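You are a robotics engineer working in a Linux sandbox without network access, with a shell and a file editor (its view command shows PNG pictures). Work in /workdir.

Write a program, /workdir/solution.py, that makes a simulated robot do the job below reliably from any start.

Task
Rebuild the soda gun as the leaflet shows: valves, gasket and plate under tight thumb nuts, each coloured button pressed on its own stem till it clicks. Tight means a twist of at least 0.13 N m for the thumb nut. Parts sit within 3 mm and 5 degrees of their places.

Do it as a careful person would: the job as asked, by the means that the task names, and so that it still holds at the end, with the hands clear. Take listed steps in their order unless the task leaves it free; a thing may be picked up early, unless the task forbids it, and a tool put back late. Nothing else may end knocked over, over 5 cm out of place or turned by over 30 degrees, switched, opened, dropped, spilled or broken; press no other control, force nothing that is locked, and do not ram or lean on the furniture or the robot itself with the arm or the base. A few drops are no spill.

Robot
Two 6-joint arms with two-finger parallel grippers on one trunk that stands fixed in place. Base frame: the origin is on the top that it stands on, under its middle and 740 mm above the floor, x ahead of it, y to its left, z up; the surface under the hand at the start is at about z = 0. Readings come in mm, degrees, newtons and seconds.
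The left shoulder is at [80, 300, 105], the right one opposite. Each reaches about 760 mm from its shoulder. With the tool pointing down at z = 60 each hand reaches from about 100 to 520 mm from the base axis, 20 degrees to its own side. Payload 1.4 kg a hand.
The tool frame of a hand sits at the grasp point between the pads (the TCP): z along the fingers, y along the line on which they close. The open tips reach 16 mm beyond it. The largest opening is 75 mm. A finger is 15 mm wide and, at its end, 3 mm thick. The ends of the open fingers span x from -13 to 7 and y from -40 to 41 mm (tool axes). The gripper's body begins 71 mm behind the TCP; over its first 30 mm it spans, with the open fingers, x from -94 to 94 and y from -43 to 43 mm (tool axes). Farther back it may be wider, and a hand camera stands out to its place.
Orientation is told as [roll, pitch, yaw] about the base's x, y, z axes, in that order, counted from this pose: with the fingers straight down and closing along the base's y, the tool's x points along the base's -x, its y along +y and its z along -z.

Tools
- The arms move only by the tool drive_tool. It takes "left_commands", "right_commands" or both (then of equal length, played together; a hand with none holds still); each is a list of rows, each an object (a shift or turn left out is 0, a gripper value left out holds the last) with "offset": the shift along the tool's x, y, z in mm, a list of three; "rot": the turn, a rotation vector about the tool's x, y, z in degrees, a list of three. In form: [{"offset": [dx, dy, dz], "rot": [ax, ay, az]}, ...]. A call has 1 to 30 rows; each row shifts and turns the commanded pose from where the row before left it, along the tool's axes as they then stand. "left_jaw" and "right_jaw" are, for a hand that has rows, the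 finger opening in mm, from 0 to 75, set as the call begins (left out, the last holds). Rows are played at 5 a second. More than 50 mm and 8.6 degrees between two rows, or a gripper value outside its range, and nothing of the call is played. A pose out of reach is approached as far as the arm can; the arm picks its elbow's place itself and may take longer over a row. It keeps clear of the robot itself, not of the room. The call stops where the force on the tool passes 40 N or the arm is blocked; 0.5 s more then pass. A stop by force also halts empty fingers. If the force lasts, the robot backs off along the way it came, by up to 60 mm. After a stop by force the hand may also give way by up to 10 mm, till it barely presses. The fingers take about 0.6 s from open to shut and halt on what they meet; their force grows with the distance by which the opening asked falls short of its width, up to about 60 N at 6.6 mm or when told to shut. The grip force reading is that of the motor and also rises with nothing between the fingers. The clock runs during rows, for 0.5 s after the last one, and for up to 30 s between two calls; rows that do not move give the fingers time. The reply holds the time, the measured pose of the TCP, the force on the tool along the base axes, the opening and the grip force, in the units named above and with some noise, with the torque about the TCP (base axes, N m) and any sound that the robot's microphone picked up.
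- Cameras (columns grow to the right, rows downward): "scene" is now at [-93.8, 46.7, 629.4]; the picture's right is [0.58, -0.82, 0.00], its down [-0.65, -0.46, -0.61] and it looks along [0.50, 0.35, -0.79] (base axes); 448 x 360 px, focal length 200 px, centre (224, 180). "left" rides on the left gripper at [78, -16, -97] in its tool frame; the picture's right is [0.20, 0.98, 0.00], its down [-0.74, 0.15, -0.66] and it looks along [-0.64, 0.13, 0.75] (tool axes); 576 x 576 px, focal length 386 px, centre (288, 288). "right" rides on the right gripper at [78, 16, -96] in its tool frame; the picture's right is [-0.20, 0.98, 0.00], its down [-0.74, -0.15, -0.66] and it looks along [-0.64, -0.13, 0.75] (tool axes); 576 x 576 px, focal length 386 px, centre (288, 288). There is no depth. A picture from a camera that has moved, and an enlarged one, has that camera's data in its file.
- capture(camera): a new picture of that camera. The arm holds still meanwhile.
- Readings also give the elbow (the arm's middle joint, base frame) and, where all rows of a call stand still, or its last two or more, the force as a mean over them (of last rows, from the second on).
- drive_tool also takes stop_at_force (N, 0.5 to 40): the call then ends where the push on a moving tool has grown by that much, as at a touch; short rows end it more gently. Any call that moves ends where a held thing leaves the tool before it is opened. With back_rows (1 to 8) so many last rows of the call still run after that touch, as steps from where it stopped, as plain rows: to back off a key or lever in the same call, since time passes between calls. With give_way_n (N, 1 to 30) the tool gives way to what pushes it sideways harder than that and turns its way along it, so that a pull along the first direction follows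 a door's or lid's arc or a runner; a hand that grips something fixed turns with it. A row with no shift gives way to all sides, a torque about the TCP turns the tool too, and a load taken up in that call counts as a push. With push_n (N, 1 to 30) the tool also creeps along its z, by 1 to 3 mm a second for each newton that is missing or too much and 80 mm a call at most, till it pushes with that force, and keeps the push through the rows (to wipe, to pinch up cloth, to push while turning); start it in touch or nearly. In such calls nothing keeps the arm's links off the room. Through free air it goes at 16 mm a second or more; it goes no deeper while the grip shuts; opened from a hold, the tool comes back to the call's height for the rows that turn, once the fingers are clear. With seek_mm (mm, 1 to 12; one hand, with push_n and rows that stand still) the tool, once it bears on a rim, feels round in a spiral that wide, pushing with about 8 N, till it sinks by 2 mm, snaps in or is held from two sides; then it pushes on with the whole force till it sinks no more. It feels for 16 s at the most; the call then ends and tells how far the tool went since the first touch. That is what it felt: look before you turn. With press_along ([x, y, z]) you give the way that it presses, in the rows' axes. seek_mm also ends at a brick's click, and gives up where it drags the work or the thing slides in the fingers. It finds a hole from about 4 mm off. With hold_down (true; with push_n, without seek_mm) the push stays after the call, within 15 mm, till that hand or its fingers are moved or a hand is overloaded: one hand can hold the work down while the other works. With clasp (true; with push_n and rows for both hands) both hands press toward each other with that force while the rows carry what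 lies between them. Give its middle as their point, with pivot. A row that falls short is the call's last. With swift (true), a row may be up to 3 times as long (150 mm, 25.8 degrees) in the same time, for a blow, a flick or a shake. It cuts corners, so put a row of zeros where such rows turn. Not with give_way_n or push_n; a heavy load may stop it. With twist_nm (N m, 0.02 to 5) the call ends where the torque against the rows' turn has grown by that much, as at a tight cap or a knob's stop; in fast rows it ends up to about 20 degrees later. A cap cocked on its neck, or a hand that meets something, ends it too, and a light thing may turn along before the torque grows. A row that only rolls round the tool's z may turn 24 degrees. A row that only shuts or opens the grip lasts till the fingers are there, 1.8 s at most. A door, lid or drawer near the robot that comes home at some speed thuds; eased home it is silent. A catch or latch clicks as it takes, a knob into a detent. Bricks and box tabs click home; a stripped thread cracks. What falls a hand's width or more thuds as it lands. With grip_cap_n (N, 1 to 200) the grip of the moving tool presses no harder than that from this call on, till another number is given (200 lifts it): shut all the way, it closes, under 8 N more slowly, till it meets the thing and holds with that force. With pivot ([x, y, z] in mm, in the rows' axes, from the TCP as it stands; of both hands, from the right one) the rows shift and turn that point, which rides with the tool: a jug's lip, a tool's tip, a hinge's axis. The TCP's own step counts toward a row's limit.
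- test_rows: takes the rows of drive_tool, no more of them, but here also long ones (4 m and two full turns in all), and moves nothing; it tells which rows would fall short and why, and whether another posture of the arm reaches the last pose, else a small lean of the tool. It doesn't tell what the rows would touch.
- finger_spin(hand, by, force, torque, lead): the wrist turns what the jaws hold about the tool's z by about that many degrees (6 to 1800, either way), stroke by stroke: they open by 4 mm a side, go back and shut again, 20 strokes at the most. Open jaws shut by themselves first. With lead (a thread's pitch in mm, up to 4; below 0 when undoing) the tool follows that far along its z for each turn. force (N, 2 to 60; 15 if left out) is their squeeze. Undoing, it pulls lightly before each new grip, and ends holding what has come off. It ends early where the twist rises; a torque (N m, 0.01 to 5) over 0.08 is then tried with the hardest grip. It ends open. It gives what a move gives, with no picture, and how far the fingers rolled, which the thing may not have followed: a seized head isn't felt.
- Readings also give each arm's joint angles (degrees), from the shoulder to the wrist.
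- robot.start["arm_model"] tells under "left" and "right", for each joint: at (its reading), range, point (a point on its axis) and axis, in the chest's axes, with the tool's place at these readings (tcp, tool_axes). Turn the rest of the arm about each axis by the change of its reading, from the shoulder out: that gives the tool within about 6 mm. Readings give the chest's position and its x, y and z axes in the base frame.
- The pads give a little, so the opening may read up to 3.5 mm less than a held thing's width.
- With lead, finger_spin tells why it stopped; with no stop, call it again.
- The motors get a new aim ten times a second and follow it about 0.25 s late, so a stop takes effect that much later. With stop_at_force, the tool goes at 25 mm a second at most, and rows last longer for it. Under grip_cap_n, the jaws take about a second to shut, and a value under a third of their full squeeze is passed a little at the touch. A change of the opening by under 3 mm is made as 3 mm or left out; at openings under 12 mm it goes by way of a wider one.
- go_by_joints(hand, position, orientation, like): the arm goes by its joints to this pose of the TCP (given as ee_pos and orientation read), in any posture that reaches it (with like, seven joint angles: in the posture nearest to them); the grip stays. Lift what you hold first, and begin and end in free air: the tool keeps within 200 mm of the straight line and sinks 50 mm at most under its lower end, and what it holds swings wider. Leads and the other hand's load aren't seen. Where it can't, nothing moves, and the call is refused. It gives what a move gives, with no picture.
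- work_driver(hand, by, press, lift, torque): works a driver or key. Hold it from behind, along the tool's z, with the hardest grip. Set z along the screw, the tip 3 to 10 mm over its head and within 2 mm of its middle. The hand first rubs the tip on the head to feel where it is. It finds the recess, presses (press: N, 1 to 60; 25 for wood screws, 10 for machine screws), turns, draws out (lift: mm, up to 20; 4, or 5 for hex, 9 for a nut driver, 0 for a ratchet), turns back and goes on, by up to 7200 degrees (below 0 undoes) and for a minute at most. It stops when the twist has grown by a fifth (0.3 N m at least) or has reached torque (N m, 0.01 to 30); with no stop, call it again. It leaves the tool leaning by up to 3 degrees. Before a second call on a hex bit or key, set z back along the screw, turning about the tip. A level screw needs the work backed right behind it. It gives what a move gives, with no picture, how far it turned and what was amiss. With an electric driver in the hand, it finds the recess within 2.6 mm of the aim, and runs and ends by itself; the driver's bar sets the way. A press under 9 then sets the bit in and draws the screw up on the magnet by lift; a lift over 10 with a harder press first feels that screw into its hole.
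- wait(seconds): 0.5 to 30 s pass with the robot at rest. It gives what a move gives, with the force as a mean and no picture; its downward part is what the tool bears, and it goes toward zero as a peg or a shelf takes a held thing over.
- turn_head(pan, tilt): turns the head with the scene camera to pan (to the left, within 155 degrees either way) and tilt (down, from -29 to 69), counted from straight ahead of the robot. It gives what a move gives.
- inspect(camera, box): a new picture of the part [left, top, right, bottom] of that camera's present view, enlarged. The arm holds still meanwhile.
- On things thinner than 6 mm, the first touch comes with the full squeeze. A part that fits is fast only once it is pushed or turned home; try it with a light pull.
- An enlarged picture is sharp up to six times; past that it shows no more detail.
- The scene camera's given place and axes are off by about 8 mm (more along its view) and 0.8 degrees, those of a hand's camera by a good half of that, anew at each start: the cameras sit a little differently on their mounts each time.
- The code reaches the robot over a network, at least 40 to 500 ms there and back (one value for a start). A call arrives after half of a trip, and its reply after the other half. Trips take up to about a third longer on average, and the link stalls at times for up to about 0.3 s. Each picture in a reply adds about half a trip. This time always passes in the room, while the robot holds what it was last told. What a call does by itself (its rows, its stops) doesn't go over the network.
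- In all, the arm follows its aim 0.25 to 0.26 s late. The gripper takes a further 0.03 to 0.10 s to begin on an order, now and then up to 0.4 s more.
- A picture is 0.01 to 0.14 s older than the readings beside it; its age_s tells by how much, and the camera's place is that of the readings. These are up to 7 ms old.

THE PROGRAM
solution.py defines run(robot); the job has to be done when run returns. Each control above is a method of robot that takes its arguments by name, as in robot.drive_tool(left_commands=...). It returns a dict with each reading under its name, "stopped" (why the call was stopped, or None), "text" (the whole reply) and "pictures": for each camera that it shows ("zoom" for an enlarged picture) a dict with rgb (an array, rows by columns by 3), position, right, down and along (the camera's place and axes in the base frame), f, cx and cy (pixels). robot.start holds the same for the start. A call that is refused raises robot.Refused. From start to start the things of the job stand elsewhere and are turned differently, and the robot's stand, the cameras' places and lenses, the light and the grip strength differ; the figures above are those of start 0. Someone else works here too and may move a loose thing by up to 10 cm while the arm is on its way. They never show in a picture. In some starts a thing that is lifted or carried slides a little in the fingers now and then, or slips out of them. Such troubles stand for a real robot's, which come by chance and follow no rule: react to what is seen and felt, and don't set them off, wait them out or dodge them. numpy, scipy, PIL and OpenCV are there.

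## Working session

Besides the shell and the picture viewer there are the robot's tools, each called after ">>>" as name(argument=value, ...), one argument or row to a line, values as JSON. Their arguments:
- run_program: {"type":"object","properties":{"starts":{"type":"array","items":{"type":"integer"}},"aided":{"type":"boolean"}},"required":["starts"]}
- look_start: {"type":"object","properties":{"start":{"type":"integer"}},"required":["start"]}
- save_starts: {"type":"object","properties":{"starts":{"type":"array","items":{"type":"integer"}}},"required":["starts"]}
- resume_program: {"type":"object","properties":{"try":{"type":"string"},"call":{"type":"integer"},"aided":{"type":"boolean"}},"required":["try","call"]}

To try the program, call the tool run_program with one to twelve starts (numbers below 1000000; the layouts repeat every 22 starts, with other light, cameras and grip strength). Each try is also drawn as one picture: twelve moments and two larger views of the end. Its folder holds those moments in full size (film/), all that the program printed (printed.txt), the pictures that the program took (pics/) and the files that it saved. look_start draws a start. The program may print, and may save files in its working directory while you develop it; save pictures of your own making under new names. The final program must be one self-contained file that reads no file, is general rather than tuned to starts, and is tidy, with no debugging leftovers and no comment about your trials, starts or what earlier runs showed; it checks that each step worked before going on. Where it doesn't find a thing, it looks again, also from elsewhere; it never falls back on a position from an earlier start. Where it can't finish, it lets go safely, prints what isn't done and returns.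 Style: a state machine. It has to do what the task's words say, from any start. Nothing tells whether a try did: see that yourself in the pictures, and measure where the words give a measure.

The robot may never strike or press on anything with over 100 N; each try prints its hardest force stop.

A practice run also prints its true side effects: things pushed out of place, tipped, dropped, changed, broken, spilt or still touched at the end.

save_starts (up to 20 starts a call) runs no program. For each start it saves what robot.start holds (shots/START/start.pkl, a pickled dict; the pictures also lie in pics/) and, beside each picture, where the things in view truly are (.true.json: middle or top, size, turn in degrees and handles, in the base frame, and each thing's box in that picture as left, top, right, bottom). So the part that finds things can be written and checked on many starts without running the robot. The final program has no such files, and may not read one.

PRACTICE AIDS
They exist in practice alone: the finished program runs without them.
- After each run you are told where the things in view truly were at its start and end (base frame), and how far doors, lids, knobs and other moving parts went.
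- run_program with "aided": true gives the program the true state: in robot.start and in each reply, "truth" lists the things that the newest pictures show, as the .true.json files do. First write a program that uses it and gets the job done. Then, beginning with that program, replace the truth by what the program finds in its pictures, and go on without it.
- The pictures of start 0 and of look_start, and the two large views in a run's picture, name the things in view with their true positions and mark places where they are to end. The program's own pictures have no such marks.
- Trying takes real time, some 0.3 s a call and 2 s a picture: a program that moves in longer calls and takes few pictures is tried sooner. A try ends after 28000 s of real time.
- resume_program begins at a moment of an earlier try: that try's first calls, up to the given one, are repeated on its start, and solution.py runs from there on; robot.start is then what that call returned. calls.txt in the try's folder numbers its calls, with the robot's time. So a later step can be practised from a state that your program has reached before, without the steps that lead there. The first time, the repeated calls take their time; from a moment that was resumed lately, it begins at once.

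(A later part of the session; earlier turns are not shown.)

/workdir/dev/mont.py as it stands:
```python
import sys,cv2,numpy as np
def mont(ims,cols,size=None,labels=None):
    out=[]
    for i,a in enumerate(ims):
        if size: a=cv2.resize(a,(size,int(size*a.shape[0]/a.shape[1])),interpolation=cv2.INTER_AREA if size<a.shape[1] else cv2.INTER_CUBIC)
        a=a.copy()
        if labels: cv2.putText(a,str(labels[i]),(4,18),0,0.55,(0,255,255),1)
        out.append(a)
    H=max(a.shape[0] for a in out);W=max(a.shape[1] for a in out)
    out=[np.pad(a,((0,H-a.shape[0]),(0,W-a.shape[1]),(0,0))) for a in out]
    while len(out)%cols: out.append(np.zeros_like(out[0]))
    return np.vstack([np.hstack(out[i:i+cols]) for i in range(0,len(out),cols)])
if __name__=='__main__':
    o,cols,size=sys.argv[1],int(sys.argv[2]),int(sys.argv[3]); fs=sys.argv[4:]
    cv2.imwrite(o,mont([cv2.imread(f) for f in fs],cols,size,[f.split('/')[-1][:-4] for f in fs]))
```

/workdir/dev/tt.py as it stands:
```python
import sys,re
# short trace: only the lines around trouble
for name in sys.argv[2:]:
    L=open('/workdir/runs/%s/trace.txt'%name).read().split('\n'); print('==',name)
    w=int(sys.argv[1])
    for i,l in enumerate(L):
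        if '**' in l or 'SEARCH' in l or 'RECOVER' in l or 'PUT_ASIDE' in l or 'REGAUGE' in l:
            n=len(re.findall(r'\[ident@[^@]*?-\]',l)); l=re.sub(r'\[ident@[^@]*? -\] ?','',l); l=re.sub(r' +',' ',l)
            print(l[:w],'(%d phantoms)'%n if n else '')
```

```bash
cd /workdir; cat src/e_bench.py src/f_finder.py
```

```text
# ------------------------------------------------------------------------------------- bench

# Places to look over the table from: azimuth and radius from the arm's foot, height, and the
# hand's turn and pitch.
LOOKOUTS = [(0, 220, 145, 0, 0), (0, 290, 145, 0, 0), (-25, 290, 135, 0, 0), (-55, 280, 135, 0, 0),
            (-70, 200, 135, 0, 0), (-40, 160, 135, 0, 0), (-28, 150, 135, -90, 0), (0, 150, 135, -90, 0),
            (0, 150, 135, 0, 0), (0, 150, 135, 90, 0), (28, 150, 135, 90, 0), (45, 160, 135, 0, 0),
            (75, 220, 135, 0, 0), (60, 320, 135, 0, 0), (45, 270, 135, 0, 0), (20, 270, 135, 0, 0),
            (22, 370, 135, 0, 0), (44, 400, 135, 0, -10), (27, 450, 140, 0, -12), (8, 400, 135, 0, -10),
            (-14, 400, 135, 0, -10), (-34, 400, 135, 0, -10), (-15, 370, 135, -80, 0), (15, 370, 135, -90, 0),
            (-8, 370, 135, 90, 0), (-5, 320, 215, 0, -20)]
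HOME = (0, 190, 150, 0, 0)

# The gun in its cradle, from the table under the middle of its bores. Its head points along y.
CRADLE = loft((-100, 40, 0, 3), (140, 40, 0, 3))
GUN_BODY = loft((-92, 30, 25, 66), (92, 30, 25, 66))
GUN_HEAD = loft((92, 27, 25, 64), (126, 21.5, 35, 64), (136, 13, 38, 64))
GUN_FITTINGS = [loft((-92, 27, 25, 64), (-108, 17, 30, 60)),
                loft((-108, 11, 38, 60), (-145, 11, 0, 58), (-160, 11, 0, 40)),
                loft((-167, 8, 0, 6), (-157, 18, 0, 6), (-141, 18, 0, 6), (-131, 8, 0, 6)),
                box((-35, 35), (54, 71), (0, 55)), box((-35, 35), (-71, -54), (0, 55)),
                box((-2.5, 2.5), (73.5, 78.5), (66, 86)), box((-2.5, 2.5), (-78.5, -73.5), (66, 86))]
# The room that is left to the things of the neighbouring workplace, in the same frame.
NEIGHBOURS = [box((-135, -45), (-700, -288), (0, 88)), box((-45, 62), (-700, -288), (0, 45)),
              box((-45, 400), (-700, -338), (0, 60))]
# What the gasket or the plate lies on at first, from the table under its middle.
REST = [box((-30, 30), (55, 65), (0, 12)), box((-30, 30), (-65, -55), (0, 12)),
        box((-6, 6), (-55, 55), (0, 12))]
HOLDER = box((-37.5, 37.5), (-82.5, 82.5), (0, 18))
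ARM_BASE = np.r_[box((-100, 37), (-102, 102), (0, 12)), box((-100, 37), (-42, 42), [68])]

# The leaflet's steps: kind, shape and place of each part, the heights of its foot where it comes
# to rest and where it first meets the gun, and what it meets there.
BUTTON_BORES = {"white": 3, "yellow": 2, "green": 1, "brown": 0, "purple": 7, "orange": 6, "blue": 5, "red": 4}
LEAFLET = ([("valve", SPOOL, bore, 46.3, 66, BORE) for bore in BORES]
           + [("gasket", GASKET, 0, 66, 86, None), ("plate", PLATE, 0, 68.5, 86, None)]
           + [("thumb nut", NUT, stud, 77.3, 86, STUD) for stud in STUDS]
           + [(f"{colour} button", BUTTON, BORES[k], 76.5, 83.4, STEM) for colour, k in BUTTON_BORES.items()])
NUT_TRAVEL = 4.9


class Bench:
    """What stands on the table, as far as the hand camera has seen it."""

    def __init__(self, hand):
        self.hand, self.arm = hand, hand.arm
        cover = np.r_[BORES, STUDS]
        self.gun = Panel("gun", BORES, 5.3, 66.0, 0.06)
        self.holder = Panel("holder", hole_grid(40, 42), 5.8, 18.0, 0.15)
        self.covers = {sheet: Panel(sheet.name, cover, 4.0, 12 + sheet.height, 0.15)
                       for sheet in (GASKET, PLATE)}
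        self.parts, self.seats, self.fixtures, self.ledges = [], [], [], []
        self.table_colour = None

    def lookout(self, azimuth, radius, height, spin, pitch):
        point = self.arm.foot + heading(azimuth) * radius + UP * height
        return self.arm.within_reach(tool_pose(point, azimuth + spin, pitch))

    def facing(self, point, spin, pitch, distance=66):
        """A pose from which the point is seen a little beyond the fingertips."""
        pose = tool_pose(point, self.arm.azimuth(point) + spin, pitch)
        return shifted(pose, -pose[:3, :3] @ [22, -5, distance])

    def calibrate(self):
        """Looks over the table and calibrates the arm. Returns the pictures."""
        hand, views, sightings, tips = self.hand, [], [], {-1: [], 1: []}
        panels = [self.gun, *self.covers.values()]

        def look_from(pose):
            wanted = [side for side in tips if len(tips[side]) < 2]
            self.travel(pose, left_jaw=75 if wanted else 4)
            view = hand.look()
            views.append(view)
            for panel in panels:
                pairs = panel.discover([view], 7)
                if pairs:
                    panel.pose = pose_from(pairs)
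                    sightings.append(panel.sighting(view, pairs))
            for side in wanted:
                place = fingertip_place(side, hand.opening)
                points = carried(view.tool, place + [[8, 0, 8], [-8, 0, -12]])
                if bluer(*sample(cv2.blur(view.rgb, (5, 5)), view.pixels(points))):
                    zoom = hand.look(carried(hand.pose, place), 40)
                    pixel = fingertip(zoom, side)
                    if pixel is not None:
                        tips[side].append((place, zoom.sights(pixel)))

        for place in LOOKOUTS:
            look_from(self.lookout(*place))
        glimpse = max((self.gun.discover([view], 5) for view in views), key=len)
        if not glimpse:
            raise Trouble("the gun is not to be seen")
        middle = pose_from(glimpse)[:3, 3]
        for spin, pitch in ((-100, 0), (-55, 12), (0, -28), (0, 0), (55, 12), (100, -10)):
            look_from(self.arm.within_reach(self.facing(middle, spin, pitch)))
        if self.gun.pose is None:
            raise Trouble("the gun's bores are not to be made out")
        for _ in range(2):
            calibrate(self.arm, sightings, tips[-1] + tips[1])
            for view in views:
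                view.place(self.arm)
            sightings = [panel.sighting(view, panel.recognise(view))
                         for view, panel in itertools.product(views, panels)
                         if panel.pose is not None and len(panel.recognise(view)) >= 3]
        pairs = self.holder.discover(views, 5, 0.04)
        self.holder.pose = pose_from(pairs) if pairs else None
        return views

    def at_gun(self, points):
        """Points that are told from the table under the gun's middle."""
        return carried(self.gun.footing, points)

    def bare(self, view, points):
        """For points of the table: whether the picture shows the bare table there."""
        colours = sample(cv2.blur(view.rgb, (3, 3)), view.pixels(points))
        like_table = length(tint(colours) - tint(self.table_colour)) < 0.11
        return like_table & (colours[..., 2] > 30) & view.inside(view.pixels(points))

    def furnish(self, views):
        """Sets up the obstacles, the sheets and the seats."""
        colours = np.concatenate([view.rgb[:300:8, ::8].reshape(-1, 3) for view in views])
        warmth = tint(colours)[:, 0]
        self.table_colour = np.median(colours[warmth < np.percentile(warmth, 40)], axis=0)
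        self.ledges = [Solid(self.at_gun(corners)) for corners in (CRADLE, GUN_BODY, GUN_HEAD)]
        self.fixtures = [Solid(self.at_gun(corners)) for corners in GUN_FITTINGS + NEIGHBOURS]
        self.fixtures += [Solid(self.arm.foot + ARM_BASE), self.leaflet(views)]
        if self.holder.pose is not None:
            self.ledges.append(Solid(carried(self.holder.footing, HOLDER)))
        for sheet, panel in self.covers.items():
            if panel.pose is not None:
                self.parts.append(Part(sheet, shifted(panel.pose, -UP * sheet.height)))
                self.fixtures += [Solid(carried(panel.footing, corners)) for corners in REST]
        self.seats = [Seat(kind, shape, self.gun.footing @ frame(None, place + UP * rest), rim - rest, mark)
                      for kind, shape, place, rest, rim, mark in LEAFLET]

    def leaflet(self, views):
        """The leaning leaflet behind the gun: it stands where no picture shows the bare table."""
        ahead, aside = np.arange(140, 230, 2.0), np.arange(-60, 360, 4.0)
        points = self.at_gun(box(ahead, aside, [0]))
        bare = np.any([self.bare(view, points) & (view.scale(points) > 1.1) for view in views], axis=0)
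        bare = ndimage.binary_opening(bare.reshape(len(ahead), -1), np.ones((2, 2)))
        end = aside[np.argmax(np.cumsum(0.25 - bare[ahead > 190].mean(axis=0)))] + 6
        rows = bare[:, (aside < end - 15) & (aside > end - 300)].mean(axis=1)
        foot = ahead[np.argmax(np.cumsum(rows - 0.12))] - 4
        return Solid(self.at_gun(np.r_[box((foot, foot + 200), (-750, end), [0]),
                                       box([foot + 193], (-750, end), [265])]))

    def supports(self):
        """The things with a flat top that a part can rest on."""
        return self.ledges + [part.solid for part in self.parts if part.shape not in ROUND]

    def solids(self, without=None):
        return self.fixtures + self.ledges + [part.solid for part in self.parts if part is not without]

    def sockets(self):
        """A part for each free hole, stem and stud that one could stand in or on."""
        stage = next(seat.shape for seat in self.seats if not seat.done)
        parts = [Part(stage, seat.pose) for seat in self.seats if seat.shape is stage and not seat.done]
        if self.holder.pose is not None and stage is SPOOL:
            parts += [Part(SPOOL, frame(None, hole - 12.5 * UP))
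                      for hole in carried(self.holder.pose, self.holder.holes)]
        return parts

    def fitted(self, part):
        return any(seat.done and seat.bears(part) for seat in self.seats)

    def surplus(self, kind):
        """Whether more parts seem to be of that kind than the leaflet shows."""
        return sum(part.kind == kind for part in self.parts) > sum(seat.kind == kind for seat in self.seats)

    def parts_for(self, seat):
        """The parts that can go on a seat, the most promising first."""
        parts = [part for part in self.parts if part.kind == seat.kind and not any(
            other.bears(part) for other in self.seats if other is not seat and other.kind == seat.kind)]
        return sorted(parts, key=lambda part: (not seat.bears(part), part.attempts, part.tilt > 20, -part.score))

    def admit(self, part):
        """Enters a part in the list, in place of whatever was thought to be there."""
        def same(other):
            if part.shape in ROUND and other.shape in ROUND:
                return length(other.middle - part.middle) < 9.5 and not self.fitted(other)
            return other.shape is part.shape

        self.parts = [other for other in self.parts if not same(other)] + [part]

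    def forget(self, part):
        self.parts = [other for other in self.parts if other is not part]

    def room(self, pose, opening, solids, load=None):
        """How much more than it needs the hand has around it, with the points of what it holds."""
        points, margins = hand_points(round(opening))
        if load is not None:
            points, margins = np.r_[points, load], np.r_[margins, np.full(len(load), 1.0)]
        points = carried(pose, points)
        return min(clearance(solids, points, margins), (points[:, 2] - margins).min() + 0.5)

    def route(self, start, goal, load=None, height=130):
        """The joint angles on the way up, across and down, high enough to clear everything."""
        hand, arm, solids = self.hand, self.arm, self.solids()

        def raised(pose, level):
            rise, outward = max(level - pose[2, 3], 0), heading(arm.azimuth(pose[:3, 3]))
            cramped = 165 - (pose[:3, 3] - arm.foot) @ outward
            shift = UP * rise + outward * np.clip(cramped, 0, 2 * max(pose[2, 3] + rise - 80, 0))
            return arm.within_reach(shifted(pose, shift * (rise > 0)))

        def climb(pose, level):
            count = int(np.ceil(max(level - pose[2, 3], 0) / 25))
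            return [hand.joints_for(raised(pose, z)) for z in np.linspace(pose[2, 3], level, count + 1)]

        for level in np.arange(height, 300, 15):
            up, down = climb(start, level), climb(goal, level)[::-1]
            count = int(np.ceil(np.abs(up[-1] - down[0]).max() / 5))
            across = [raised(arm.true_pose(joints, 0), level)
                      for joints in np.linspace(up[-1], down[0], count + 1)[1:-1]]
            if all(self.room(pose, hand.opening, solids, load) > 9 for pose in across):
                return up[1:] + [hand.joints_for(pose) for pose in across] + down
        raise Trouble("there is no way to a place")

    def travel(self, goal, load=None, **options):
        self.hand.fly(self.route(self.hand.pose, goal, load), **options)


# ------------------------------------------------------------------------------------ finder

UPRIGHT = [(0, 0)]
ANY_WAY = UPRIGHT + [(90, yaw) for yaw in range(0, 360, 10)] + [(180, 0)]


def by_score(parts):
    return sorted(filter(None, parts), key=lambda part: -part.score)


def is_new(part, known):
    return not any(other.shape in ROUND and length(other.middle - part.middle) < 8 for other in known)


class Finder:
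    """Finds the parts in one picture."""

    def __init__(self, bench, view):
        self.bench, self.view, self.supports = bench, view, bench.supports()
        self.solids = self.supports + bench.fixtures + [part.solid for part in bench.parts if bench.fitted(part)]
        self.edges = Edges(view, self.solids)

    def spots(self, known):
        """The pixels at which something small stands out that is none of the known parts."""
        busyness = self.edges.busyness()
        while busyness.max() > 0.13:
            pixel = np.array(np.unravel_index(busyness.argmax(), busyness.shape))[::-1]
            cv2.circle(busyness, pixel.tolist(), int(self.view.focal / 24), 0, -1)
            if not any(self.covers(part, pixel) for part in known() if part.shape in ROUND):
                yield pixel

    def shows(self, part):
        """Whether the picture shows the place of a part well enough to tell if it is there."""
        pixels = self.view.pixels(part.axis)
        return (self.view.inside(pixels, 6).all() and sample(self.edges.free, pixels).min() > 0.9
                and self.view.scale(part.middle) > 1.1 and self.in_the_open(part))

    def in_the_open(self, part):
        return part.shape not in ROUND or in_sight(self.solids, self.view.eye, part.axis + UP).mean() > 0.4

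    def covers(self, part, pixel):
        reach = (part.shape.radius + 3) * self.view.scale(part.middle)
        return length(self.view.pixels(part.axis) - pixel).min() < reach

    def is_level(self, point, level):
        """Whether that level is the one that things rest on at the point."""
        under = point[None] * [1, 1, 0] + UP * (level - 0.5)
        return ((level == 0 or clearance(self.supports, under, enough=1) < 0)
                and clearance(self.solids, under + 1.5 * UP, enough=1) > 0)

    def best(self, pixel, level, shape, ways):
        """The part of that shape that fits best near the pixel, if it can rest there."""
        found = []
        for tilt, yaw in ways:
            height = shape.radius if tilt == 90 else shape.height / 2
            pose = shape.resting(self.view.on_level(pixel, level + height), level, tilt, yaw)
            found.append(Part(shape, *self.edges.search(shape, pose, 9)))
        part = by_score(found)[0]
        return part if self.is_level(part.middle, level) and clearance(self.solids, part.axis[2:]) > 2 else None

    def candidates(self, pixel, shapes, ways, levels=None):
        """The parts that may be at a pixel, the likeliest first."""
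        found = []
        for level in levels or {0, *(round(solid.high[2], 1) for solid in self.supports)}:
            point = self.view.on_level(pixel, level + 9)
            if (length(point - self.bench.arm.foot) < 640 and self.view.scale(point) > 1.1
                    and any(self.is_level(self.view.on_level(pixel, level + h), level) for h in (5, 14, 23))
                    and in_sight(self.solids, self.view.eye, point)[0]):
                found += [self.best(pixel, level, shape, ways) for shape in shapes]
        return by_score(found)

    def sheets(self, sheet):
        """Where a sheet may lie, flat or aslant, as told by the pattern of its holes."""
        view = self.view
        for level in (3, 16, 40, 66, 88):
            pairs = replace(self.bench.covers[sheet], top=level).discover([view])
            if pairs:
                holes, middles = (np.array(points) for points in zip(*pairs))
                sights = np.ascontiguousarray(view.sights(view.pixels(middles))[:, :2])
                _, swing, shift = cv2.solvePnP(holes, sights, np.eye(3), None, flags=cv2.SOLVEPNP_IPPE)
                top = view.camera @ frame(cv2.Rodrigues(swing)[0], shift[:, 0])
                if top[2, 2] > 0.5 and -3 < top[2, 3] < 110:
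                    yield Part(sheet, top @ frame(None, -UP * sheet.height))

    def measure(self, part, reach=9):
        """The part as a close picture shows it, near its place and resting about as it did."""
        if part.shape not in ROUND:
            pose, score = Edges(self.view).locate(part.shape, [part.pose], reach, [3, 3, 1, 1, 1, 3])
            red, green, _ = np.median(sample(self.view.rgb, self.view.pixels(carried(
                pose, box((-5, 5), (-28, 0, 28), [part.shape.height])))), axis=0)
            return replace(part, pose=pose, score=score * ((red > 1.6 * green) == (part.shape is GASKET)))
        swings = range(-24, 25, 6) if part.lying else [0]
        poses = [turned(part.pose, UP * swing, part.middle) for swing in swings]
        if part.tilt > 45:
            poses += [part.shape.flipped(pose) for pose in poses]
        pose, score = self.edges.locate(part.shape, poses, reach, [3, 3, 0.1, 0.1, 0.1, 5])
        if part.lying:
            # Much else has the straight sides of a lying part, or its circles, but seldom both.
            score = min(score, *(self.edges.search(replace(part.shape, **{edges: []}), pose, 0)[1] + 0.1
                                 for edges in ("sides", "circles")))
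        part = replace(part, pose=pose, score=score)
        colour = self.colour(part)
        return part if colour is None else replace(part, colour=colour)

    def colour(self, part):
        """The colour of a button's bright side beside the table's, or None if too little is seen."""
        if part.shape is not BUTTON:
            return None
        skin = replace(BUTTON, circles=[(7.5, 6.3), (7.5, 8.4), (7.5, 10.5), (5.9, 14)], sides=[])
        points, pixels, _ = self.edges.outline(skin, part.pose)
        pixels = pixels[self.view.inside(pixels) & (sample(self.edges.free, pixels) > 0.9)
                        & in_sight(self.solids, self.view.eye, points - 2 * UP)]
        if len(pixels) < 10:
            return None
        coarse = self.view.rgb[::4, ::4]
        table = coarse[length(tint(coarse) - tint(self.bench.table_colour)) < 0.08]
        table = np.median(table, axis=0) if len(table) > 100 else self.bench.table_colour
        colours = sample(self.view.rgb, pixels)
        bright = colours[colours.sum(1) >= np.median(colours.sum(1))]
        return np.median(bright, axis=0) / table * TABLE_BLUE


def rated(part, finders):
    """The part with the score and the colour that all the pictures give it, or None if unseen."""
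    finders = [finder for finder in finders if finder.shows(part)]
    if not finders:
        return None
    poses, scores = zip(*(finder.edges.search(part.shape, part.pose, 2.0) for finder in finders))
    colours = [finder.colour(replace(part, pose=pose)) for finder, pose in zip(finders, poses)]
    colours = [colour for colour in colours if colour is not None]
    middle = np.average([pose[:3, 3] for pose in poses], axis=0, weights=np.square(scores) + 1e-6)
    return replace(part, pose=frame(part.pose[:3, :3], middle),
                   score=(sum(scores) + 0.3) / (len(scores) + 0.5),
                   colour=np.median(colours, axis=0) if colours else None)


class Scout:
    """Keeps the bench's list of parts up to date, and measures what the hand works on."""

    ROUNDS = 3

    def __init__(self, bench):
        self.bench, self.hand, self.arm = bench, bench.hand, bench.arm
        self.settled, self.round = [], None
        self.sheet_shifts = {}

    def take_stock(self, views):
        """Lists the round parts that stand upright in these pictures."""
        bench, finders = self.bench, [Finder(self.bench, view) for view in views]

        def admit(guesses):
            for part in by_score(rated(guess, finders) for guess in guesses):
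                others = [other for other in bench.parts
                          if other.shape in ROUND and length(other.middle - part.middle) < 13]
                if part.score > 0.64 and all(other.score < part.score - 0.1 for other in others):
                    bench.parts = [other for other in bench.parts if other not in others] + [part]

        admit(part for part in bench.sockets() if part.middle[2] < 30)
        for finder in finders:
            for pixel in finder.spots(lambda: [part for part in bench.parts if part.score > 0.8]):
                admit(part for part in finder.candidates(pixel, ROUND, UPRIGHT, [0, 3])[:2] if part.score > 0.62)

    def sight_gun(self):
        """Measures the gun from the two postures in which the sheets are laid on and hide it."""
        gun = self.bench.gun.pose
        for side in (-90, 90):
            self.bench.travel(tool_pose(gun[:3, 3] + 42 * UP, bearing(gun[:3, 0]) + side), left_jaw=70)
            pose, score = Edges(self.hand.look(gun[:3, 3], 130)).locate(
                Pattern(BORE), [gun], 4, [2, 2, 1, 0.2, 0.2, 0.5])
            self.sheet_shifts[side] = pose @ inverse(gun) if score > 0.6 else frame()

    def close_look(self, part):
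        return Finder(self.bench, self.hand.look(part.middle, part.shape.frame_width))

    def confirm(self, part, reach=9):
        """Looks closely at a part and notes where it is. Returns it, or None if it isn't seen."""
        seen = self.close_look(part).measure(part, reach)
        if seen.score < 0.6:
            return None
        self.bench.forget(part)
        self.bench.admit(seen)
        return seen

    def identify(self, guess, wanted):
        """Looks closely at what may be a part, and notes what it is.

        A part of another kind than the wanted one has to show beyond doubt.
        """
        finder, guesses = self.close_look(guess), [guess]
        if guess.shape in ROUND:
            guesses += finder.candidates(finder.view.pixels(guess.middle), ROUND, ANY_WAY)[:3]
        sockets = [part for part in self.bench.sockets() if length(part.middle - guess.middle) < 20]
        parts = by_score([finder.measure(part) for part in guesses] + [finder.measure(part, 2) for part in sockets])
        part = next(filter(finder.in_the_open, parts), None)
        if part and not self.bench.fitted(part) and part.score > (
                0.75 if part.kind == wanted else 0.88 if part.tilt < 45 else np.inf):
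            self.bench.admit(part)
            self.settled += [guess, part]
        elif parts[0].score < 0.55:
            self.settled.append(guess)

    def glance(self, part):
        """Makes sure that nothing unknown stands near a part that the fingers are to take."""
        finder = Finder(self.bench, self.hand.look())
        for pixel in finder.spots(lambda: self.bench.parts):
            if length(finder.view.on_level(pixel, 10) - part.middle) < 70:
                for guess in finder.candidates(pixel, ROUND, UPRIGHT, [0, 3])[:1]:
                    if guess.score > 0.7 and is_new(guess, self.bench.parts):
                        self.identify(guess, part.kind)

    def tour(self, point):
        """The steps of a search: in each round, the lookouts from the point outward."""
        self.round = None
        radius = np.clip(length((point - self.arm.foot)[:2]), 150, 440)
        places = [(self.arm.azimuth(point), radius, 135, spin, 0) for spin in (0, -85, 85)]
        places += sorted(LOOKOUTS, key=lambda place: length(self.arm.foot + heading(place[0]) * place[1] - point))
        return [(number, (azimuth, radius, height, np.clip(spin + 25 * number * (-1) ** number, -105, 105), pitch))
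                for number in range(self.ROUNDS) for azimuth, radius, height, spin, pitch in places]

    def scan(self, seat, number, lookout):
        """Looks closely at each thing that may be the seat's part, till that is found.

        Each round after the first doubts all that is known of the loose parts.
        """
        bench, shape = self.bench, seat.shape
        if number != self.round:
            self.round = number
            self.settled = [part for part in bench.parts
                            if bench.fitted(part) or not (number or bench.surplus(part.kind))]
        bench.travel(bench.lookout(*lookout), left_jaw=4)
        finder = Finder(bench, self.hand.look())
        guesses = [Part(shape, part.pose, finder.edges.search(shape, part.pose, 2)[1])
                   for part in bench.sockets() if finder.shows(part)]
        if shape in ROUND:
            for pixel in finder.spots(lambda: self.settled):
                guesses += filter(finder.in_the_open, finder.candidates(pixel, [shape], ANY_WAY)[:1])
        else:
            guesses += finder.sheets(shape)
        for guess in by_score(guesses):
            if guess.score > 0.55 - 0.08 * number and is_new(guess, self.settled) and not bench.parts_for(seat):
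                self.identify(guess, seat.kind)

    def gauge(self, part, hold, trust):
        """The pose that the held part has in the tool's frame, or None if it isn't seen there.

        The trust is what each mm and degree away from the expected pose takes off a score.
        """
        shape, grip = part.shape, UP * part.shape.grip.height
        view = self.hand.look(carried(self.hand.pose @ hold, UP * shape.height / 2), shape.frame_width)
        edges, axes = Edges(view), view.tool[:3, :3]
        pose = view.tool @ squeezed(shape, hold)
        spread = [2, 0.3, 2, 0.5, 5, 0.1] if shape in ROUND else [2, 1, 2, 1, 4, 1]

        def fitted(swings, reach, slides):
            shifts = box(np.arange(-reach, reach, 0.3), np.linspace(-0.5, 0.5, 5), slides) @ axes.T
            poses = [turned(pose, axes[:, 1] * swing, carried(pose, grip)) for swing in swings]
            return edges.fit(shape, best_of(edges.try_shifts(shape, p, shifts) for p in poses)[0], spread, axes)

        def credit(found):
            change = inverse(pose) @ found[0]
            return found[1] - trust * (length(turn_of(change[:3, :3])) + length(carried(change, grip) - grip))

        found, score = max([fitted([swing], 3, [0]) for swing in (0, -4, 4)]
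                           + [fitted(range(-44, 45, 4), 5, (-3, 0, 3, 6, 9))], key=credit)
        slide = view.depth_shift(carried(found, grip), carried(pose, grip))
        found = shifted(found, slide * min(0.75, 1.5 / max(length(slide), 0.1)))
        return inverse(view.tool) @ found if score > 0.5 else None

    def rim(self, seat, held):
        """The pose at which the held part meets the gun, as seen from the hand's posture."""
        if seat.mark is None:
            side = 90 if self.hand.pose[:3, 1] @ seat.pose[:3, 0] < 0 else -90
            return self.sheet_shifts[side] @ seat.rim
        view = self.hand.look(seat.rim[:3, 3], 45)
        pose, score = Edges(view, [held.solid]).locate(seat.mark, [seat.rim], 2.5, [2, 2, 0.1, 0.1, 0.1, 0.1])
        slide = view.depth_shift(pose[:3, 3], seat.rim[:3, 3], weights=(1, 1, 9))
        return shifted(pose, slide) if score > 0.6 else seat.rim

    def seated(self, seat):
        """The part that a close picture shows on a seat, or None."""
        part = Part(seat.shape, seat.pose)
        finder = self.close_look(part)
        if seat.shape in ROUND:
            poses = [seat.pose] + [shifted(seat.pose, -UP * NUT_TRAVEL)] * (seat.shape is NUT)
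            part = Part(seat.shape, *finder.edges.locate(seat.shape, poses, 1.5, [0.5, 0.5, 2, 1, 1, 0.1]))
        else:
            part = finder.measure(part, 2)
        return part if part.score > 0.6 and seat.bears(part) else None
```

```bash
cd /workdir; cat dev/t28.py; cat dev/lib.py; ls runs/032_start39 | head -50; cat dev/build.sh; cat dev/harness.py
```

```text
import sys; sys.path.insert(0,'/workdir/dev')
from lib import *
np.set_printoptions(precision=1)
def show(job,p):
    t=time.time(); seat=job.seat; g=job.planner.taking(p,seat); print(p.middle,round(p.tilt),NOTES[-1],'%.0fs'%(time.time()-t))
    if g is not None:
        c,pose=job.planner.putting(p.shape,g.hold,[(0,seat.pose,0)],job.bench.solids(without=p))
        print('   lean %.0f'%lean_of(g.hold),g.hold[:3,3],'seat cost',c,None if pose is None else (wrapped(bearing(pose[:3,1])-90).round(),pose[:3,2]),'leeway %.0f'%job.hand.arm.leeway(job.hand.arm.joints_for(g.pose)))
job=ck('030_start17',260); p=[p for p in job.bench.parts if p.lying][0]; show(job,p)
job=ck('030_start10',302); R=Run('030_start10')
T=[t for d in R.D['views'] for t in d['truth'] if 'spool' in t['name'] and t['tilt']>45]; print(len(T),T[0],sorted({d['call'] for d in R.D['views'] for t in d['truth'] if 'spool' in t['name'] and t['tilt']>45}))
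for yaw in (T[0]['yaw']+90,T[0]['yaw']-90):
    p=Part(SPOOL,SPOOL.resting(np.array(T[0]['centre']),0,90,yaw)); show(job,p)
import glob,pickle,sys,os,warnings,time,json
os.chdir('/workdir')
for _f in sorted(glob.glob('/workdir/src/[a-y]_*.py'))+['/workdir/dev/harness.py']: exec(compile(open(_f).read(),_f,'exec'))
np.set_printoptions(precision=2,suppress=True,linewidth=200)
from mont import mont
class Fake:
    start=None
    class Refused(Exception): pass
    def test_rows(s,**k): return {'text':'every row is in reach'}
def ck(path,call): return resume(Fake(),path,call)[0]
class Run:
    def __init__(s,name):
        s.name=name; s.D=pickle.load(open('/workdir/runs/'+name+'/data.pkl','rb'))
        s.files=[f for f in sorted(glob.glob('/workdir/runs/'+name+'/pics/*.png'),key=lambda f:int(f.split('/')[-1].split('_')[0])) if not f.split('/')[-1].startswith('000_')]
        s.calls=[v['call'] for v in s.D['views']]
        s.arm=Arm(s.D['start']); s.arm.set_errors(s.D['values'])
        s.cks=sorted(int(f[2:-4]) for f in os.listdir('runs/'+name) if f.startswith('ck'))
        if s.cks and name>='028': s.arm.base=ck(name,s.cks[0]).hand.arm.base
    def view(s,call):
        i=s.calls.index(call); v=View.__new__(View); v.__dict__.update(s.D['views'][i]); v.items=list(v.items)
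        v.rgb=cv2.imread(s.files[i])[...,::-1].copy(); v.place(s.arm); return v
SH={x.name:x for x in (SPOOL,BUTTON,NUT,BORE,HOLE,STEM,STUD,GASKET,PLATE)}; SH['bores']=Pattern(BORE)
def draw(v,items,size=576):
    k=size/v.rgb.shape[1]; im=cv2.resize(v.rgb[...,::-1],None,fx=k,fy=k,interpolation=cv2.INTER_CUBIC)
    for (name,p,s),c in zip(items,[(0,255,0),(0,0,255),(255,0,255),(255,255,0)]*9):
        pts,_=SH[name].edges(p,v.eye,0.8)
        for q in (v.pixels(pts)+0.5)*k-0.5: cv2.circle(im,np.clip(q,-1e4,1e4).round().astype(int).tolist(),0 if size<450 else 1,c,-1)
    return im
def rebuilt(name):
    """job with the bench refurnished from the survey pictures, and those views"""
    R=Run(name); c=min(int(f[2:-4]) for f in os.listdir('runs/'+name) if f.startswith('ck')); job=ck(name,c); b=job.bench
    old=job.hand.arm.base[:3,3].copy(); job.hand.arm.set_errors(R.D['values']); d=job.hand.arm.base[:3,3]-old
    for p in (b.gun,b.holder,*b.covers.values()):
        if p.pose is not None: p.pose=shifted(p.pose,d)
    views=[R.view(v['call']) for v in R.D['views'] if v['call']<=c and v['focal']<450][:30]
    b.parts=[]; b.furnish(views); job.hand.robot=Fake()
    T={}
    for v in R.D['views']:
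        if v['call']<=c:
            for t in v['truth']:
                if any(k in t['name'] for k in ('spool','nut',' button')): T[tuple(np.round(t['centre']).tolist())]=t
    return job,views,T,R
calls.txt
ck1004.pkl
ck1019.pkl
ck1030.pkl
ck1033.pkl
ck1040.pkl
ck1042.pkl
ck1047.pkl
ck1049.pkl
ck105.pkl
ck1059.pkl
ck1067.pkl
ck1074.pkl
ck1083.pkl
ck1090.pkl
ck1093.pkl
ck1100.pkl
ck1103.pkl
ck1109.pkl
ck116.pkl
ck131.pkl
ck143.pkl
ck159.pkl
ck172.pkl
ck188.pkl
ck202.pkl
ck215.pkl
ck227.pkl
ck243.pkl
ck256.pkl
ck273.pkl
ck287.pkl
ck292.pkl
ck299.pkl
ck302.pkl
ck315.pkl
ck318.pkl
ck331.pkl
ck344.pkl
ck354.pkl
ck370.pkl
ck379.pkl
ck394.pkl
ck405.pkl
ck418.pkl
ck428.pkl
ck441.pkl
ck454.pkl
ck467.pkl
ck480.pkl
#!/bin/bash
cd /workdir; for f in src/[a-y]_*.py; do sed -e :a -e '/^\n*$/{$d;N;ba' -e '}' $f; echo; echo; done > solution.py
cat dev/harness.py "$@" >> solution.py; python3 -m py_compile solution.py && rm -rf __pycache__
# ---- dev harness
import pickle, time, os, json
np.set_printoptions(precision=1,suppress=True,linewidth=220)
T0=time.time();LIMIT=6000;TRACE=[None];LOG=[];VIEWS=[];NCALL=[0];TRUTH=[[]];NOTES=[]
class Spy:
    def __init__(s,robot): s.r=robot; s.start=robot.start; s.Refused=robot.Refused
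    def __getattr__(s,name):
        f=getattr(s.r,name)
        def call(**k):
            if NCALL[0]>2400 or time.time()-T0>LIMIT: raise SystemError('watchdog')
            try: r=f(**k)
            finally: NCALL[0]+=1
            if 'truth' in r: TRUTH[0]=r['truth']
            LOG.append((NCALL[0],name,{a:(len(b) if a.endswith('commands') else b) for a,b in k.items()},{a:b for a,b in r.items() if a not in('pictures','truth')}))
            if name!='test_rows' and extra(r): NOTES.append('!%d %s'%(NCALL[0],' | '.join(extra(r))[:110]))
            return r
        return call
_look=Hand.look
def _spylook(self,*a,**k):
    v=_look(self,*a,**k); v.call=NCALL[0]; v.truth=TRUTH[0]; v.items=[]
    VIEWS.append({k:x for k,x in v.__dict__.items() if k not in('rgb',)}); return v
Hand.look=_spylook
_fit=Edges.fit
def _spyfit(self,shape,pose,*a,**k):
    p,s=_fit(self,shape,pose,*a,**k); self.view.items.append((getattr(shape,'name','bores'),p,s)); return p,s
Edges.fit=_spyfit
def extra(r): return [l for l in r['text'].split('\n') if l.startswith(('stopped','heard')) or 'out of reach' in l or 'left the tool' in l]
def wrap(cls,name,tell):
    f=getattr(cls,name)
    def g(self,*a,**k):
        r=f(self,*a,**k)
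        try: NOTES.append(tell(self,r,*a))
        except Exception as e: NOTES.append('tell %s %r'%(name,e))
        return r
    setattr(cls,name,g)
def last(): 
    it=VIEWS[-1]['items']; return '%.2f'%max(i[2] for i in it) if it else '-'
def margin(p):
    if p.colour is None: return ''
    g=sorted(colour_gap(p.colour,n) for n in COLOURS); return ' col %.0f/%.0f'%(g[0],g[1]-g[0])
wrap(Scout,'confirm',lambda s,r,p,*a:'confirm@%d %s %s'%(NCALL[0],last(),'NONE at %s'%p.middle if r is None else '%s %s t%.0f%s'%(r.middle.round(),(r.middle-p.middle),r.tilt,margin(r))))
wrap(Scout,'identify',lambda s,r,g,w:'ident@%d %s %.2f->%s %s'%(NCALL[0],g.middle.round(),g.score,last(),'-' if len(s.settled)<2 or s.settled[-2] is not g else '%s t%.0f %.2f'%(s.settled[-1].kind,s.settled[-1].tilt,s.settled[-1].score)))
wrap(Scout,'gauge',lambda s,r,p,h,*t:'gauge@%d %s %s'%(NCALL[0],last(),'NONE' if r is None else '%s lean %.1f->%.1f'%((r-h)[:3,3],lean_of(h),lean_of(r))))
wrap(Scout,'rim',lambda s,r,seat,h:'rim@%d %s %s'%(NCALL[0],last(),(r-seat.rim)[:3,3]))
wrap(Scout,'seated',lambda s,r,seat:'seated@%d %s %s'%(NCALL[0],last(),'NONE' if r is None else '%s t%.1f'%((r.pose-seat.pose)[:3,3],r.tilt)))
wrap(Planner,'taking',lambda s,g,p,seat:'grasp NONE' if g is None else 'grasp y%.0f p%d r%d a%d%s o%d'%(wrapped(bearing(g.pose[:3,1])-90-s.arm.azimuth(p.middle)),g.pitch,g.roll,g.aside,' sl'*g.slanted,g.opening))
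_ease=Hand.ease
def _spyease(self):
    if JOB and JOB[0].hold is not None: NOTES.append('down %s od %.0f F%s'%((JOB[0].held.pose-JOB[0].seat.pose)[:3,3],self.overdrive,self.reply['left_ft_force']))
    _ease(self)
Hand.ease=_spyease
_settle=Hand.settle
def _spysettle(self,goal,*a,**k):
    m=(goal-self.pose)[:3,3]; n=NCALL[0]; _settle(self,goal,*a,**k)
    if length(m)>8 or NCALL[0]-n>6: NOTES.append('settle@%d %s in %d'%(n,m,NCALL[0]-n))
Hand.settle=_spysettle
JOB=[]
_print=print
def print(*a,**k):
    if 'in place' not in str(a[0]): _print(*a,flush=True)
class _P(pickle.Pickler):
    def persistent_id(s,o):
        if isinstance(o,Spy): return 'robot'
        if isinstance(o,(Shape,Pattern)) and any(o is x for x in globals().values()): return 'g:'+[k for k,x in globals().items() if x is o][0]
        if isinstance(o,type) and globals().get(o.__name__) is o and o.__module__==Hand.__module__: return 'g:'+o.__name__
class _U(pickle.Unpickler):
    def persistent_load(s,k): return s.robot if k=='robot' else globals()[k[2:]]
def save(job,state):
    job.hand.reply={k:v for k,v in job.hand.reply.items() if k!='pictures'}
    with open('ck%d.pkl'%NCALL[0],'wb') as f: _P(f).dump((job,state))
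def light(start):
    s=dict(start); s['pictures']={'left':start['pictures']['left']}; return s
def resume(robot,path,call):
    u=_U(open('/workdir/runs/%s/ck%d.pkl'%(path,call),'rb'));u.robot=Spy(robot);u.robot.start=pickle.load(open('/workdir/runs/'+path+'/data.pkl','rb'))['start'];NCALL[0]=call
    return u.load()
def drive(job,state):
    JOB[:]=[job];line=[];t0=time.time()
    def flush():
        if line: open('trace.txt','a').write('  '+' '.join(line)+'\n'); line.clear()
    try:
        while state is not None:
            name=state.__name__
            quiet=name in('choose','search') and getattr(job,'tour',None) and not job.bench.parts_for(job.seat)
            if name in('choose','carry','recover'): save(job,name)
            if name in('choose','recover') and not quiet: flush()
            if not quiet: line.append('%s:%d'%(name.upper(),NCALL[0]))
            try: state=state()
            except (Trouble,job.robot.Refused) as e:
                line+=['[%s]'%n for n in NOTES]+['** %s'%e];NOTES.clear();flush();state=job.setback(e)
            line+=['[%s]'%n for n in NOTES];NOTES.clear()
            if name=='survey': line.append('\n  '+'; '.join('%s %s %.2f%s'%(p.kind,p.middle.round(),p.score,margin(p)) for p in job.bench.parts)+' shifts %s'%[(m@job.bench.gun.pose-job.bench.gun.pose)[:3,3] for m in job.scout.sheet_shifts.values()]+' gun %s'%job.bench.gun.pose[:2,3] if job.bench.seats else '')
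    finally:
        line+=['[%s]'%n for n in NOTES];flush();print('calls',NCALL[0],'real %.0f cpu %.0f'%(time.time()-t0,time.process_time()))
        pickle.dump(dict(start=light(job.robot.start),values=job.hand.arm.values,log=LOG,views=VIEWS),open('data.pkl','wb'))
def run(robot):
    if 'arm_model' in robot.start: job=Job(Spy(robot)); return drive(job,job.survey)
    path,call=open('/workdir/dev/resume.txt').read().split()[:2]
    job,state=resume(robot,path,int(call)); drive(job,getattr(job,state))
```

```bash
cd /workdir; python3 dev/tt.py 420 032_start31 032_start26 032_start30 032_start33 032_start36 032_start32 | cut -c1-520
```

```text
== 032_start31
 CHOOSE:255 SEARCH:255 [ident@286 [389. 403. 22.] 0.68->1.27 valve t0 1.27] (17 phantoms)
 CHOOSE:286 APPROACH:286 [grasp y0 p8 r0 a3 sl o19] AIM:289 [confirm@291 0.89 [390. 404. 21.] [ 0.9 0.8 -0. ] t0] TAKE:291 CARRY:298 GAUGE:300 [gauge@301 0.90 [-0.3 0. -1. ] lean -7.8->-7.4] INSERT:301 [rim@302 1.05 [-0.2 0.5 -0. ]] ** the valve has not gone in 
 RECOVER:306 [down [ 0.5 -1.3 17. ] od 11 F[3.1, -0.1, 4.7]] CARRY:308 GAUGE:310 [gauge@311 0.95 [ 0.2 -0.1 -0.4] lean -7.4->-7.4] INSERT:311 [rim@312 1.08 [-0.6 -0.5 -0. ]] [down [ 1.2 -0.4 -1.4] od 9 F[2.5, -0.4, 6.3]] CHECK:321 [seated@322 1.35 [-0.7 -0.3 0.8] t0.1] 
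 CHOOSE:381 APPROACH:381 [grasp y0 p0 r0 a0 o32] AIM:383 [confirm@385 1.03 [270. 133. 10.] [ 1. -0.8 0. ] t0] TAKE:385 CARRY:392 [!394 stopped in row 5 (left hand): the held thing left the tool; the commanded pose is now the measured one] ** a part has slipped out of the hand 
 RECOVER:394 
 CHOOSE:509 SEARCH:509 [ident@512 [244. 91. 10.] 0.92->0.99 thumb nut t180 0.99] 
 CHOOSE:512 APPROACH:512 [grasp y0 p-40 r0 a0 o32] AIM:514 [confirm@516 0.88 [244. 92. 10.] [-0.4 0.8 -0.2] t180] TAKE:516 CARRY:521 PUT_ASIDE:521 [down [-209.7 272.7 -61.3] od 10 F[0.7, 0.7, 5.1]] SEARCH:530 [ident@533 [143. 471. 10.] 0.76->1.04 thumb nut t90 1.04] 
 CHOOSE:533 APPROACH:533 [grasp y-1 p0 r0 a0 o32] AIM:536 [confirm@538 1.03 [143. 471. 10.] [ 0.1 0.2 -0. ] t90] TAKE:538 CARRY:542 PUT_ASIDE:542 [down [-230.7 -91.8 -67.5] od 4 F[0.4, -0.1, 4.0]] SEARCH:551 [ident@554 [123. 123. 10.] 0.79->1.03 thumb nut t90 1.03] 
 CHOOSE:554 APPROACH:554 [grasp y-0 p0 r0 a0 o32] AIM:557 [confirm@559 1.02 [125. 121. 10.] [ 1. -0.7 -0.1] t90] TAKE:559 CARRY:563 PUT_ASIDE:563 [down [-166.8 356.1 -67.6] od 4 F[0.5, 0.7, 2.1]] SEARCH:574 [ident@578 [190. 552. 10.] 0.79->1.02 thumb nut t90 1.02] (1 phantoms)
 CHOOSE:578 APPROACH:578 [grasp y0 p-40 r0 a0 o32] AIM:580 [confirm@582 1.01 [188. 549. 10.] [ 0.1 -1.3 -0.3] t90] TAKE:582 CARRY:589 GAUGE:592 [gauge@593 1.07 [ 1.7 -0.5 2. ] lean -50.3->-43.4] ** the thumb nut has slid in the fingers 
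 RECOVER:593 CARRY:594 GAUGE:596 [gauge@597 1.08 [-0.5 0. 0.1] lean -43.4->-44.2] INSERT:597 [rim@598 0.00 [0. 0. 0.]] ** the thumb nut has not gone in 
 RECOVER:605 [down [0.5 2.3 9.9] od 16 F[-1.0, -4.8, 6.2]] CARRY:607 GAUGE:609 [gauge@610 1.09 [-0.2 0. 0.2] lean -44.2->-44.2] INSERT:610 [rim@611 0.00 [0. 0. 0.]] ** the thumb nut has not gone in 
 RECOVER:619 [down [0.6 2. 9.7] od 15 F[-0.4, -5.6, 6.0]] CARRY:621 GAUGE:623 [gauge@624 1.08 [-0.2 0. 0.2] lean -44.2->-44.2] REGAUGE:624 [gauge@628 0.95 [0.3 0. 0.5] lean -44.2->-43.5] CARRY:628 GAUGE:631 [gauge@632 1.10 [ 0.1 -0.2 1.2] lean -43.5->-42.0] INSERT:632 [rim@633 0.00 [0. 0. 0.]] [down [-0.4 -0. 2.1] od 13 F[0.0, -2.5, 6.2]] CHECK:642 [seated@643 1.00 [-0.1 -0.9 1.1] t0.3] REGRIP:643 TIGHTEN:645 [!717 s 
== 032_start26
 CHOOSE:312 APPROACH:312 [grasp y-65 p0 r0 a0 o69] AIM:314 [confirm@316 1.41 [465. 130. 14.] [0.1 0.6 0.4] t0] TAKE:316 CARRY:323 GAUGE:325 [gauge@326 1.33 [-0.1 -0.4 -0.1] lean 0.1->0.3] INSERT:326 [rim@326 1.33 [ 0.2 -0.1 -0.3]] ** the plate has not gone in 
 RECOVER:332 [down [2.1 1.3 9.5] od 21 F[1.7, -1.6, 11.6]] CARRY:334 GAUGE:336 [gauge@337 1.24 [-0. 0.2 -0.2] lean 0.3->6.7] ** the plate has slid in the fingers 
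 RECOVER:337 CARRY:337 GAUGE:339 [gauge@340 1.29 [ 0. -0. -0.] lean 6.7->6.8] INSERT:340 [rim@340 1.29 [ 0.2 -0.1 -0.3]] [down [1.3 1. 2.8] od 15 F[1.9, -0.9, 9.7]] CHECK:349 [seated@350 0.93 [0.1 1.2 0.2] t0.2] 
== 032_start30
 CHOOSE:234 APPROACH:234 [grasp y15 p8 r0 a0 o19] AIM:236 [confirm@238 1.31 [409. 269. 19.] [-0.6 -0.5 0. ] t0] TAKE:238 CARRY:245 GAUGE:247 [gauge@248 0.82 [-0.5 -0.3 -0.6] lean -7.9->-7.5] INSERT:248 [rim@249 1.09 [-0.7 -0.2 -0. ]] ** the valve has not gone in 
 RECOVER:255 [down [ 0.4 0.4 17.9] od 12 F[3.7, -0.7, 6.3]] CARRY:257 GAUGE:259 [gauge@260 0.80 [ 0.1 0. -0.3] lean -7.5->-7.3] INSERT:260 [rim@261 1.09 [-0.4 -0.1 -0. ]] [down [ 0.9 0.1 -0.3] od 10 F[4.6, -0.3, 7.9]] CHECK:269 [seated@270 1.36 [-0.6 0.4 0.7] t0.3] 
 CHOOSE:295 APPROACH:295 [grasp y85 p0 r0 a0 o69] AIM:297 [confirm@299 1.40 [475. 340. 14.] [0.8 0.4 0.4] t0] TAKE:299 CARRY:303 GAUGE:306 [gauge@307 1.34 [ 0.8 -0.3 0.5] lean -0.1->0.2] INSERT:307 [rim@307 1.34 [ 0.4 -0.2 -0.3]] ** the gasket has not gone in 
 RECOVER:312 [down [ 2. 0. 16.6] od 11 F[-1.1, -0.6, 3.1]] CARRY:314 GAUGE:316 [gauge@317 1.34 [-0. 0. -0.2] lean 0.2->2.8] INSERT:317 [rim@317 1.34 [ 0.4 -0.2 -0.3]] [down [0.4 0.9 3.7] od 16 F[1.9, -0.8, 10.7]] CHECK:325 [seated@326 1.00 [-0. 0.8 -0. ] t0.3] 
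 CHOOSE:675 APPROACH:675 [grasp y45 p8 r0 a0 o27] AIM:680 [confirm@682 1.03 [154. 333. 7.] [-0.4 -0.6 0. ] t0 col -2/39] TAKE:682 CARRY:686 GAUGE:688 [gauge@689 0.69 [-0.8 -0.4 -0.4] lean -8.2->-7.8] INSERT:689 [rim@690 0.99 [-0.5 0.7 -0. ]] ** the purple button has not gone in 
 RECOVER:697 [down [-0.7 1. 4.1] od 11 F[2.8, -1.0, 7.5]] CARRY:699 GAUGE:701 [gauge@702 0.69 [-0.1 0. 0.1] lean -7.8->-7.8] INSERT:702 [rim@703 0.95 [-0.4 0.1 -0. ]] ** the purple button has not gone in 
 RECOVER:708 [down [-0.6 0.4 4. ] od 12 F[3.8, -0.7, 8.5]] CARRY:710 GAUGE:712 [gauge@713 0.70 [-0. 0. 0.1] lean -7.8->-7.8] REGAUGE:713 [gauge@716 0.77 [-0. 0. 0.] lean -7.8->-7.9] CARRY:716 GAUGE:718 [gauge@719 0.70 [-0. -0. 0.1] lean -7.9->-7.8] INSERT:719 [rim@720 0.31 [0. 0. 0.]] PRESS:726 [!728 heard: snap] [down [ 1.1 -0.3 -1.3] od 20 F[3.5, -0.6, 11.9]] CHECK:731 [seated@732 0.83 [-0.7 -0.2 0.2] t0.3] 
== 032_start33
 CHOOSE:102 APPROACH:102 [grasp y30 p0 r0 a0 o19] AIM:105 [confirm@107 1.36 [204. 317. 19.] [0.6 0.5 0. ] t0] TAKE:107 CARRY:112 GAUGE:114 [gauge@115 0.86 [ 0.1 -0.3 -0.6] lean 0.0->0.2] INSERT:115 [rim@116 1.11 [0.8 0.3 0. ]] ** the valve has not gone in 
 RECOVER:122 [down [-1.2 0.5 19. ] od 13 F[0.2, 0.9, 6.6]] CARRY:124 GAUGE:126 [gauge@127 0.86 [ 0.2 -0. -0.3] lean 0.2->0.1] INSERT:127 [rim@128 1.06 [ 0.9 -0.1 0.1]] [down [ 0.8 0. -0.6] od 11 F[4.6, -0.2, 9.5]] CHECK:139 [seated@140 1.42 [ 0.8 -0.2 -0.1] t0.6] 
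 CHOOSE:140 APPROACH:140 [grasp y-15 p0 r0 a0 o19] AIM:143 [confirm@145 1.37 [231. 359. 19.] [1. 0.6 0. ] t0] TAKE:145 CARRY:151 GAUGE:153 [gauge@154 0.87 [-0.3 -0.3 -0.6] lean 0.1->0.1] INSERT:154 [rim@155 1.13 [ 0.7 -0.6 0. ]] ** the valve has not gone in 
 RECOVER:161 [down [-2.1 -0. 18.9] od 13 F[2.1, -0.5, 10.4]] CARRY:163 GAUGE:165 [gauge@166 0.86 [ 0.1 -0. -0.3] lean 0.1->0.2] INSERT:166 [rim@167 1.06 [ 1.1 -0.1 0.1]] [down [ 0.5 0.1 -0.5] od 11 F[3.7, -1.0, 7.9]] CHECK:175 [seated@176 1.40 [ 0.9 0. -0.1] t0.6] 
 CHOOSE:345 APPROACH:345 [grasp y0 p0 r0 a0 o32] AIM:348 [confirm@350 1.04 [223. 199. 10.] [ 0.9 -0.8 0.1] t0] TAKE:350 CARRY:355 GAUGE:357 [gauge@358 1.03 [-0.3 -0.3 -0.2] lean -0.3->-0.1] INSERT:358 [rim@359 0.95 [1.4 0.6 0.1]] [settle@360 [0.7 1.7 0. ] in 8] ** the thumb nut has not gone in 
 RECOVER:369 [down [2.7 1. 9.3] od 14 F[-4.1, -1.6, 5.3]] CARRY:371 GAUGE:373 [gauge@374 1.02 [-0. 0. 0.] lean -0.1->-0.1] INSERT:374 [rim@375 0.59 [0. 0. 0.]] [down [ 0.7 0.5 -0.4] od 11 F[5.7, -0.3, 8.8]] CHECK:385 [seated@386 0.98 [0.2 0.3 0.4] t0.0] REGRIP:386 TIGHTEN:389 [!454 stopped in row 24 (left hand): the torque grew by the amount asked; the commanded pose is now the measured one] CHECK:462 [seated@463 0.9 
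== 032_start36
 CHOOSE:228 APPROACH:228 [grasp y0 p0 r0 a0 o19] AIM:232 [confirm@234 1.33 [167. 473. 18.] [-0.2 0.5 -0. ] t0] TAKE:234 CARRY:243 GAUGE:245 [gauge@246 0.89 [-0.1 -0.2 -0.5] lean -0.3->0.1] INSERT:246 [rim@247 1.13 [-0.2 -0.3 -0. ]] ** the valve has not gone in 
 RECOVER:252 [down [ 2.8 -0.5 18.5] od 13 F[2.5, 1.2, 7.9]] CARRY:254 GAUGE:256 [gauge@257 0.90 [ 0.1 -0. -0.2] lean 0.1->0.0] INSERT:257 [rim@258 1.13 [-0.3 -0. -0. ]] [down [ 0.4 0.3 -0.8] od 10 F[3.5, 1.8, 7.5]] CHECK:270 [seated@271 1.35 [-0.4 0.6 -0.1] t0.2] 
 CHOOSE:484 APPROACH:484 [grasp y60 p0 r0 a0 o32] AIM:487 [ident@489 [120. 269. 18.] 0.74->1.01 thumb nut t0 1.01] [confirm@490 0.01 NONE at [136.5 215.1 10. ]] ** the thumb nut is not where it was 
 RECOVER:490 
== 032_start32
 CHOOSE:241 SEARCH:241 [ident@259 [302. 102. 18.] 0.64->1.08 red button t0 1.08] [ident@276 [402. 432. 18.] 0.58->1.02 white button t0 1.02] [ident@305 [309. 93. 18.] 0.70->1.07 red button t0 1.07] [ident@325 [114. 402. 5.] 0.61->1.01 valve t90 0.88] (43 phantoms)
```

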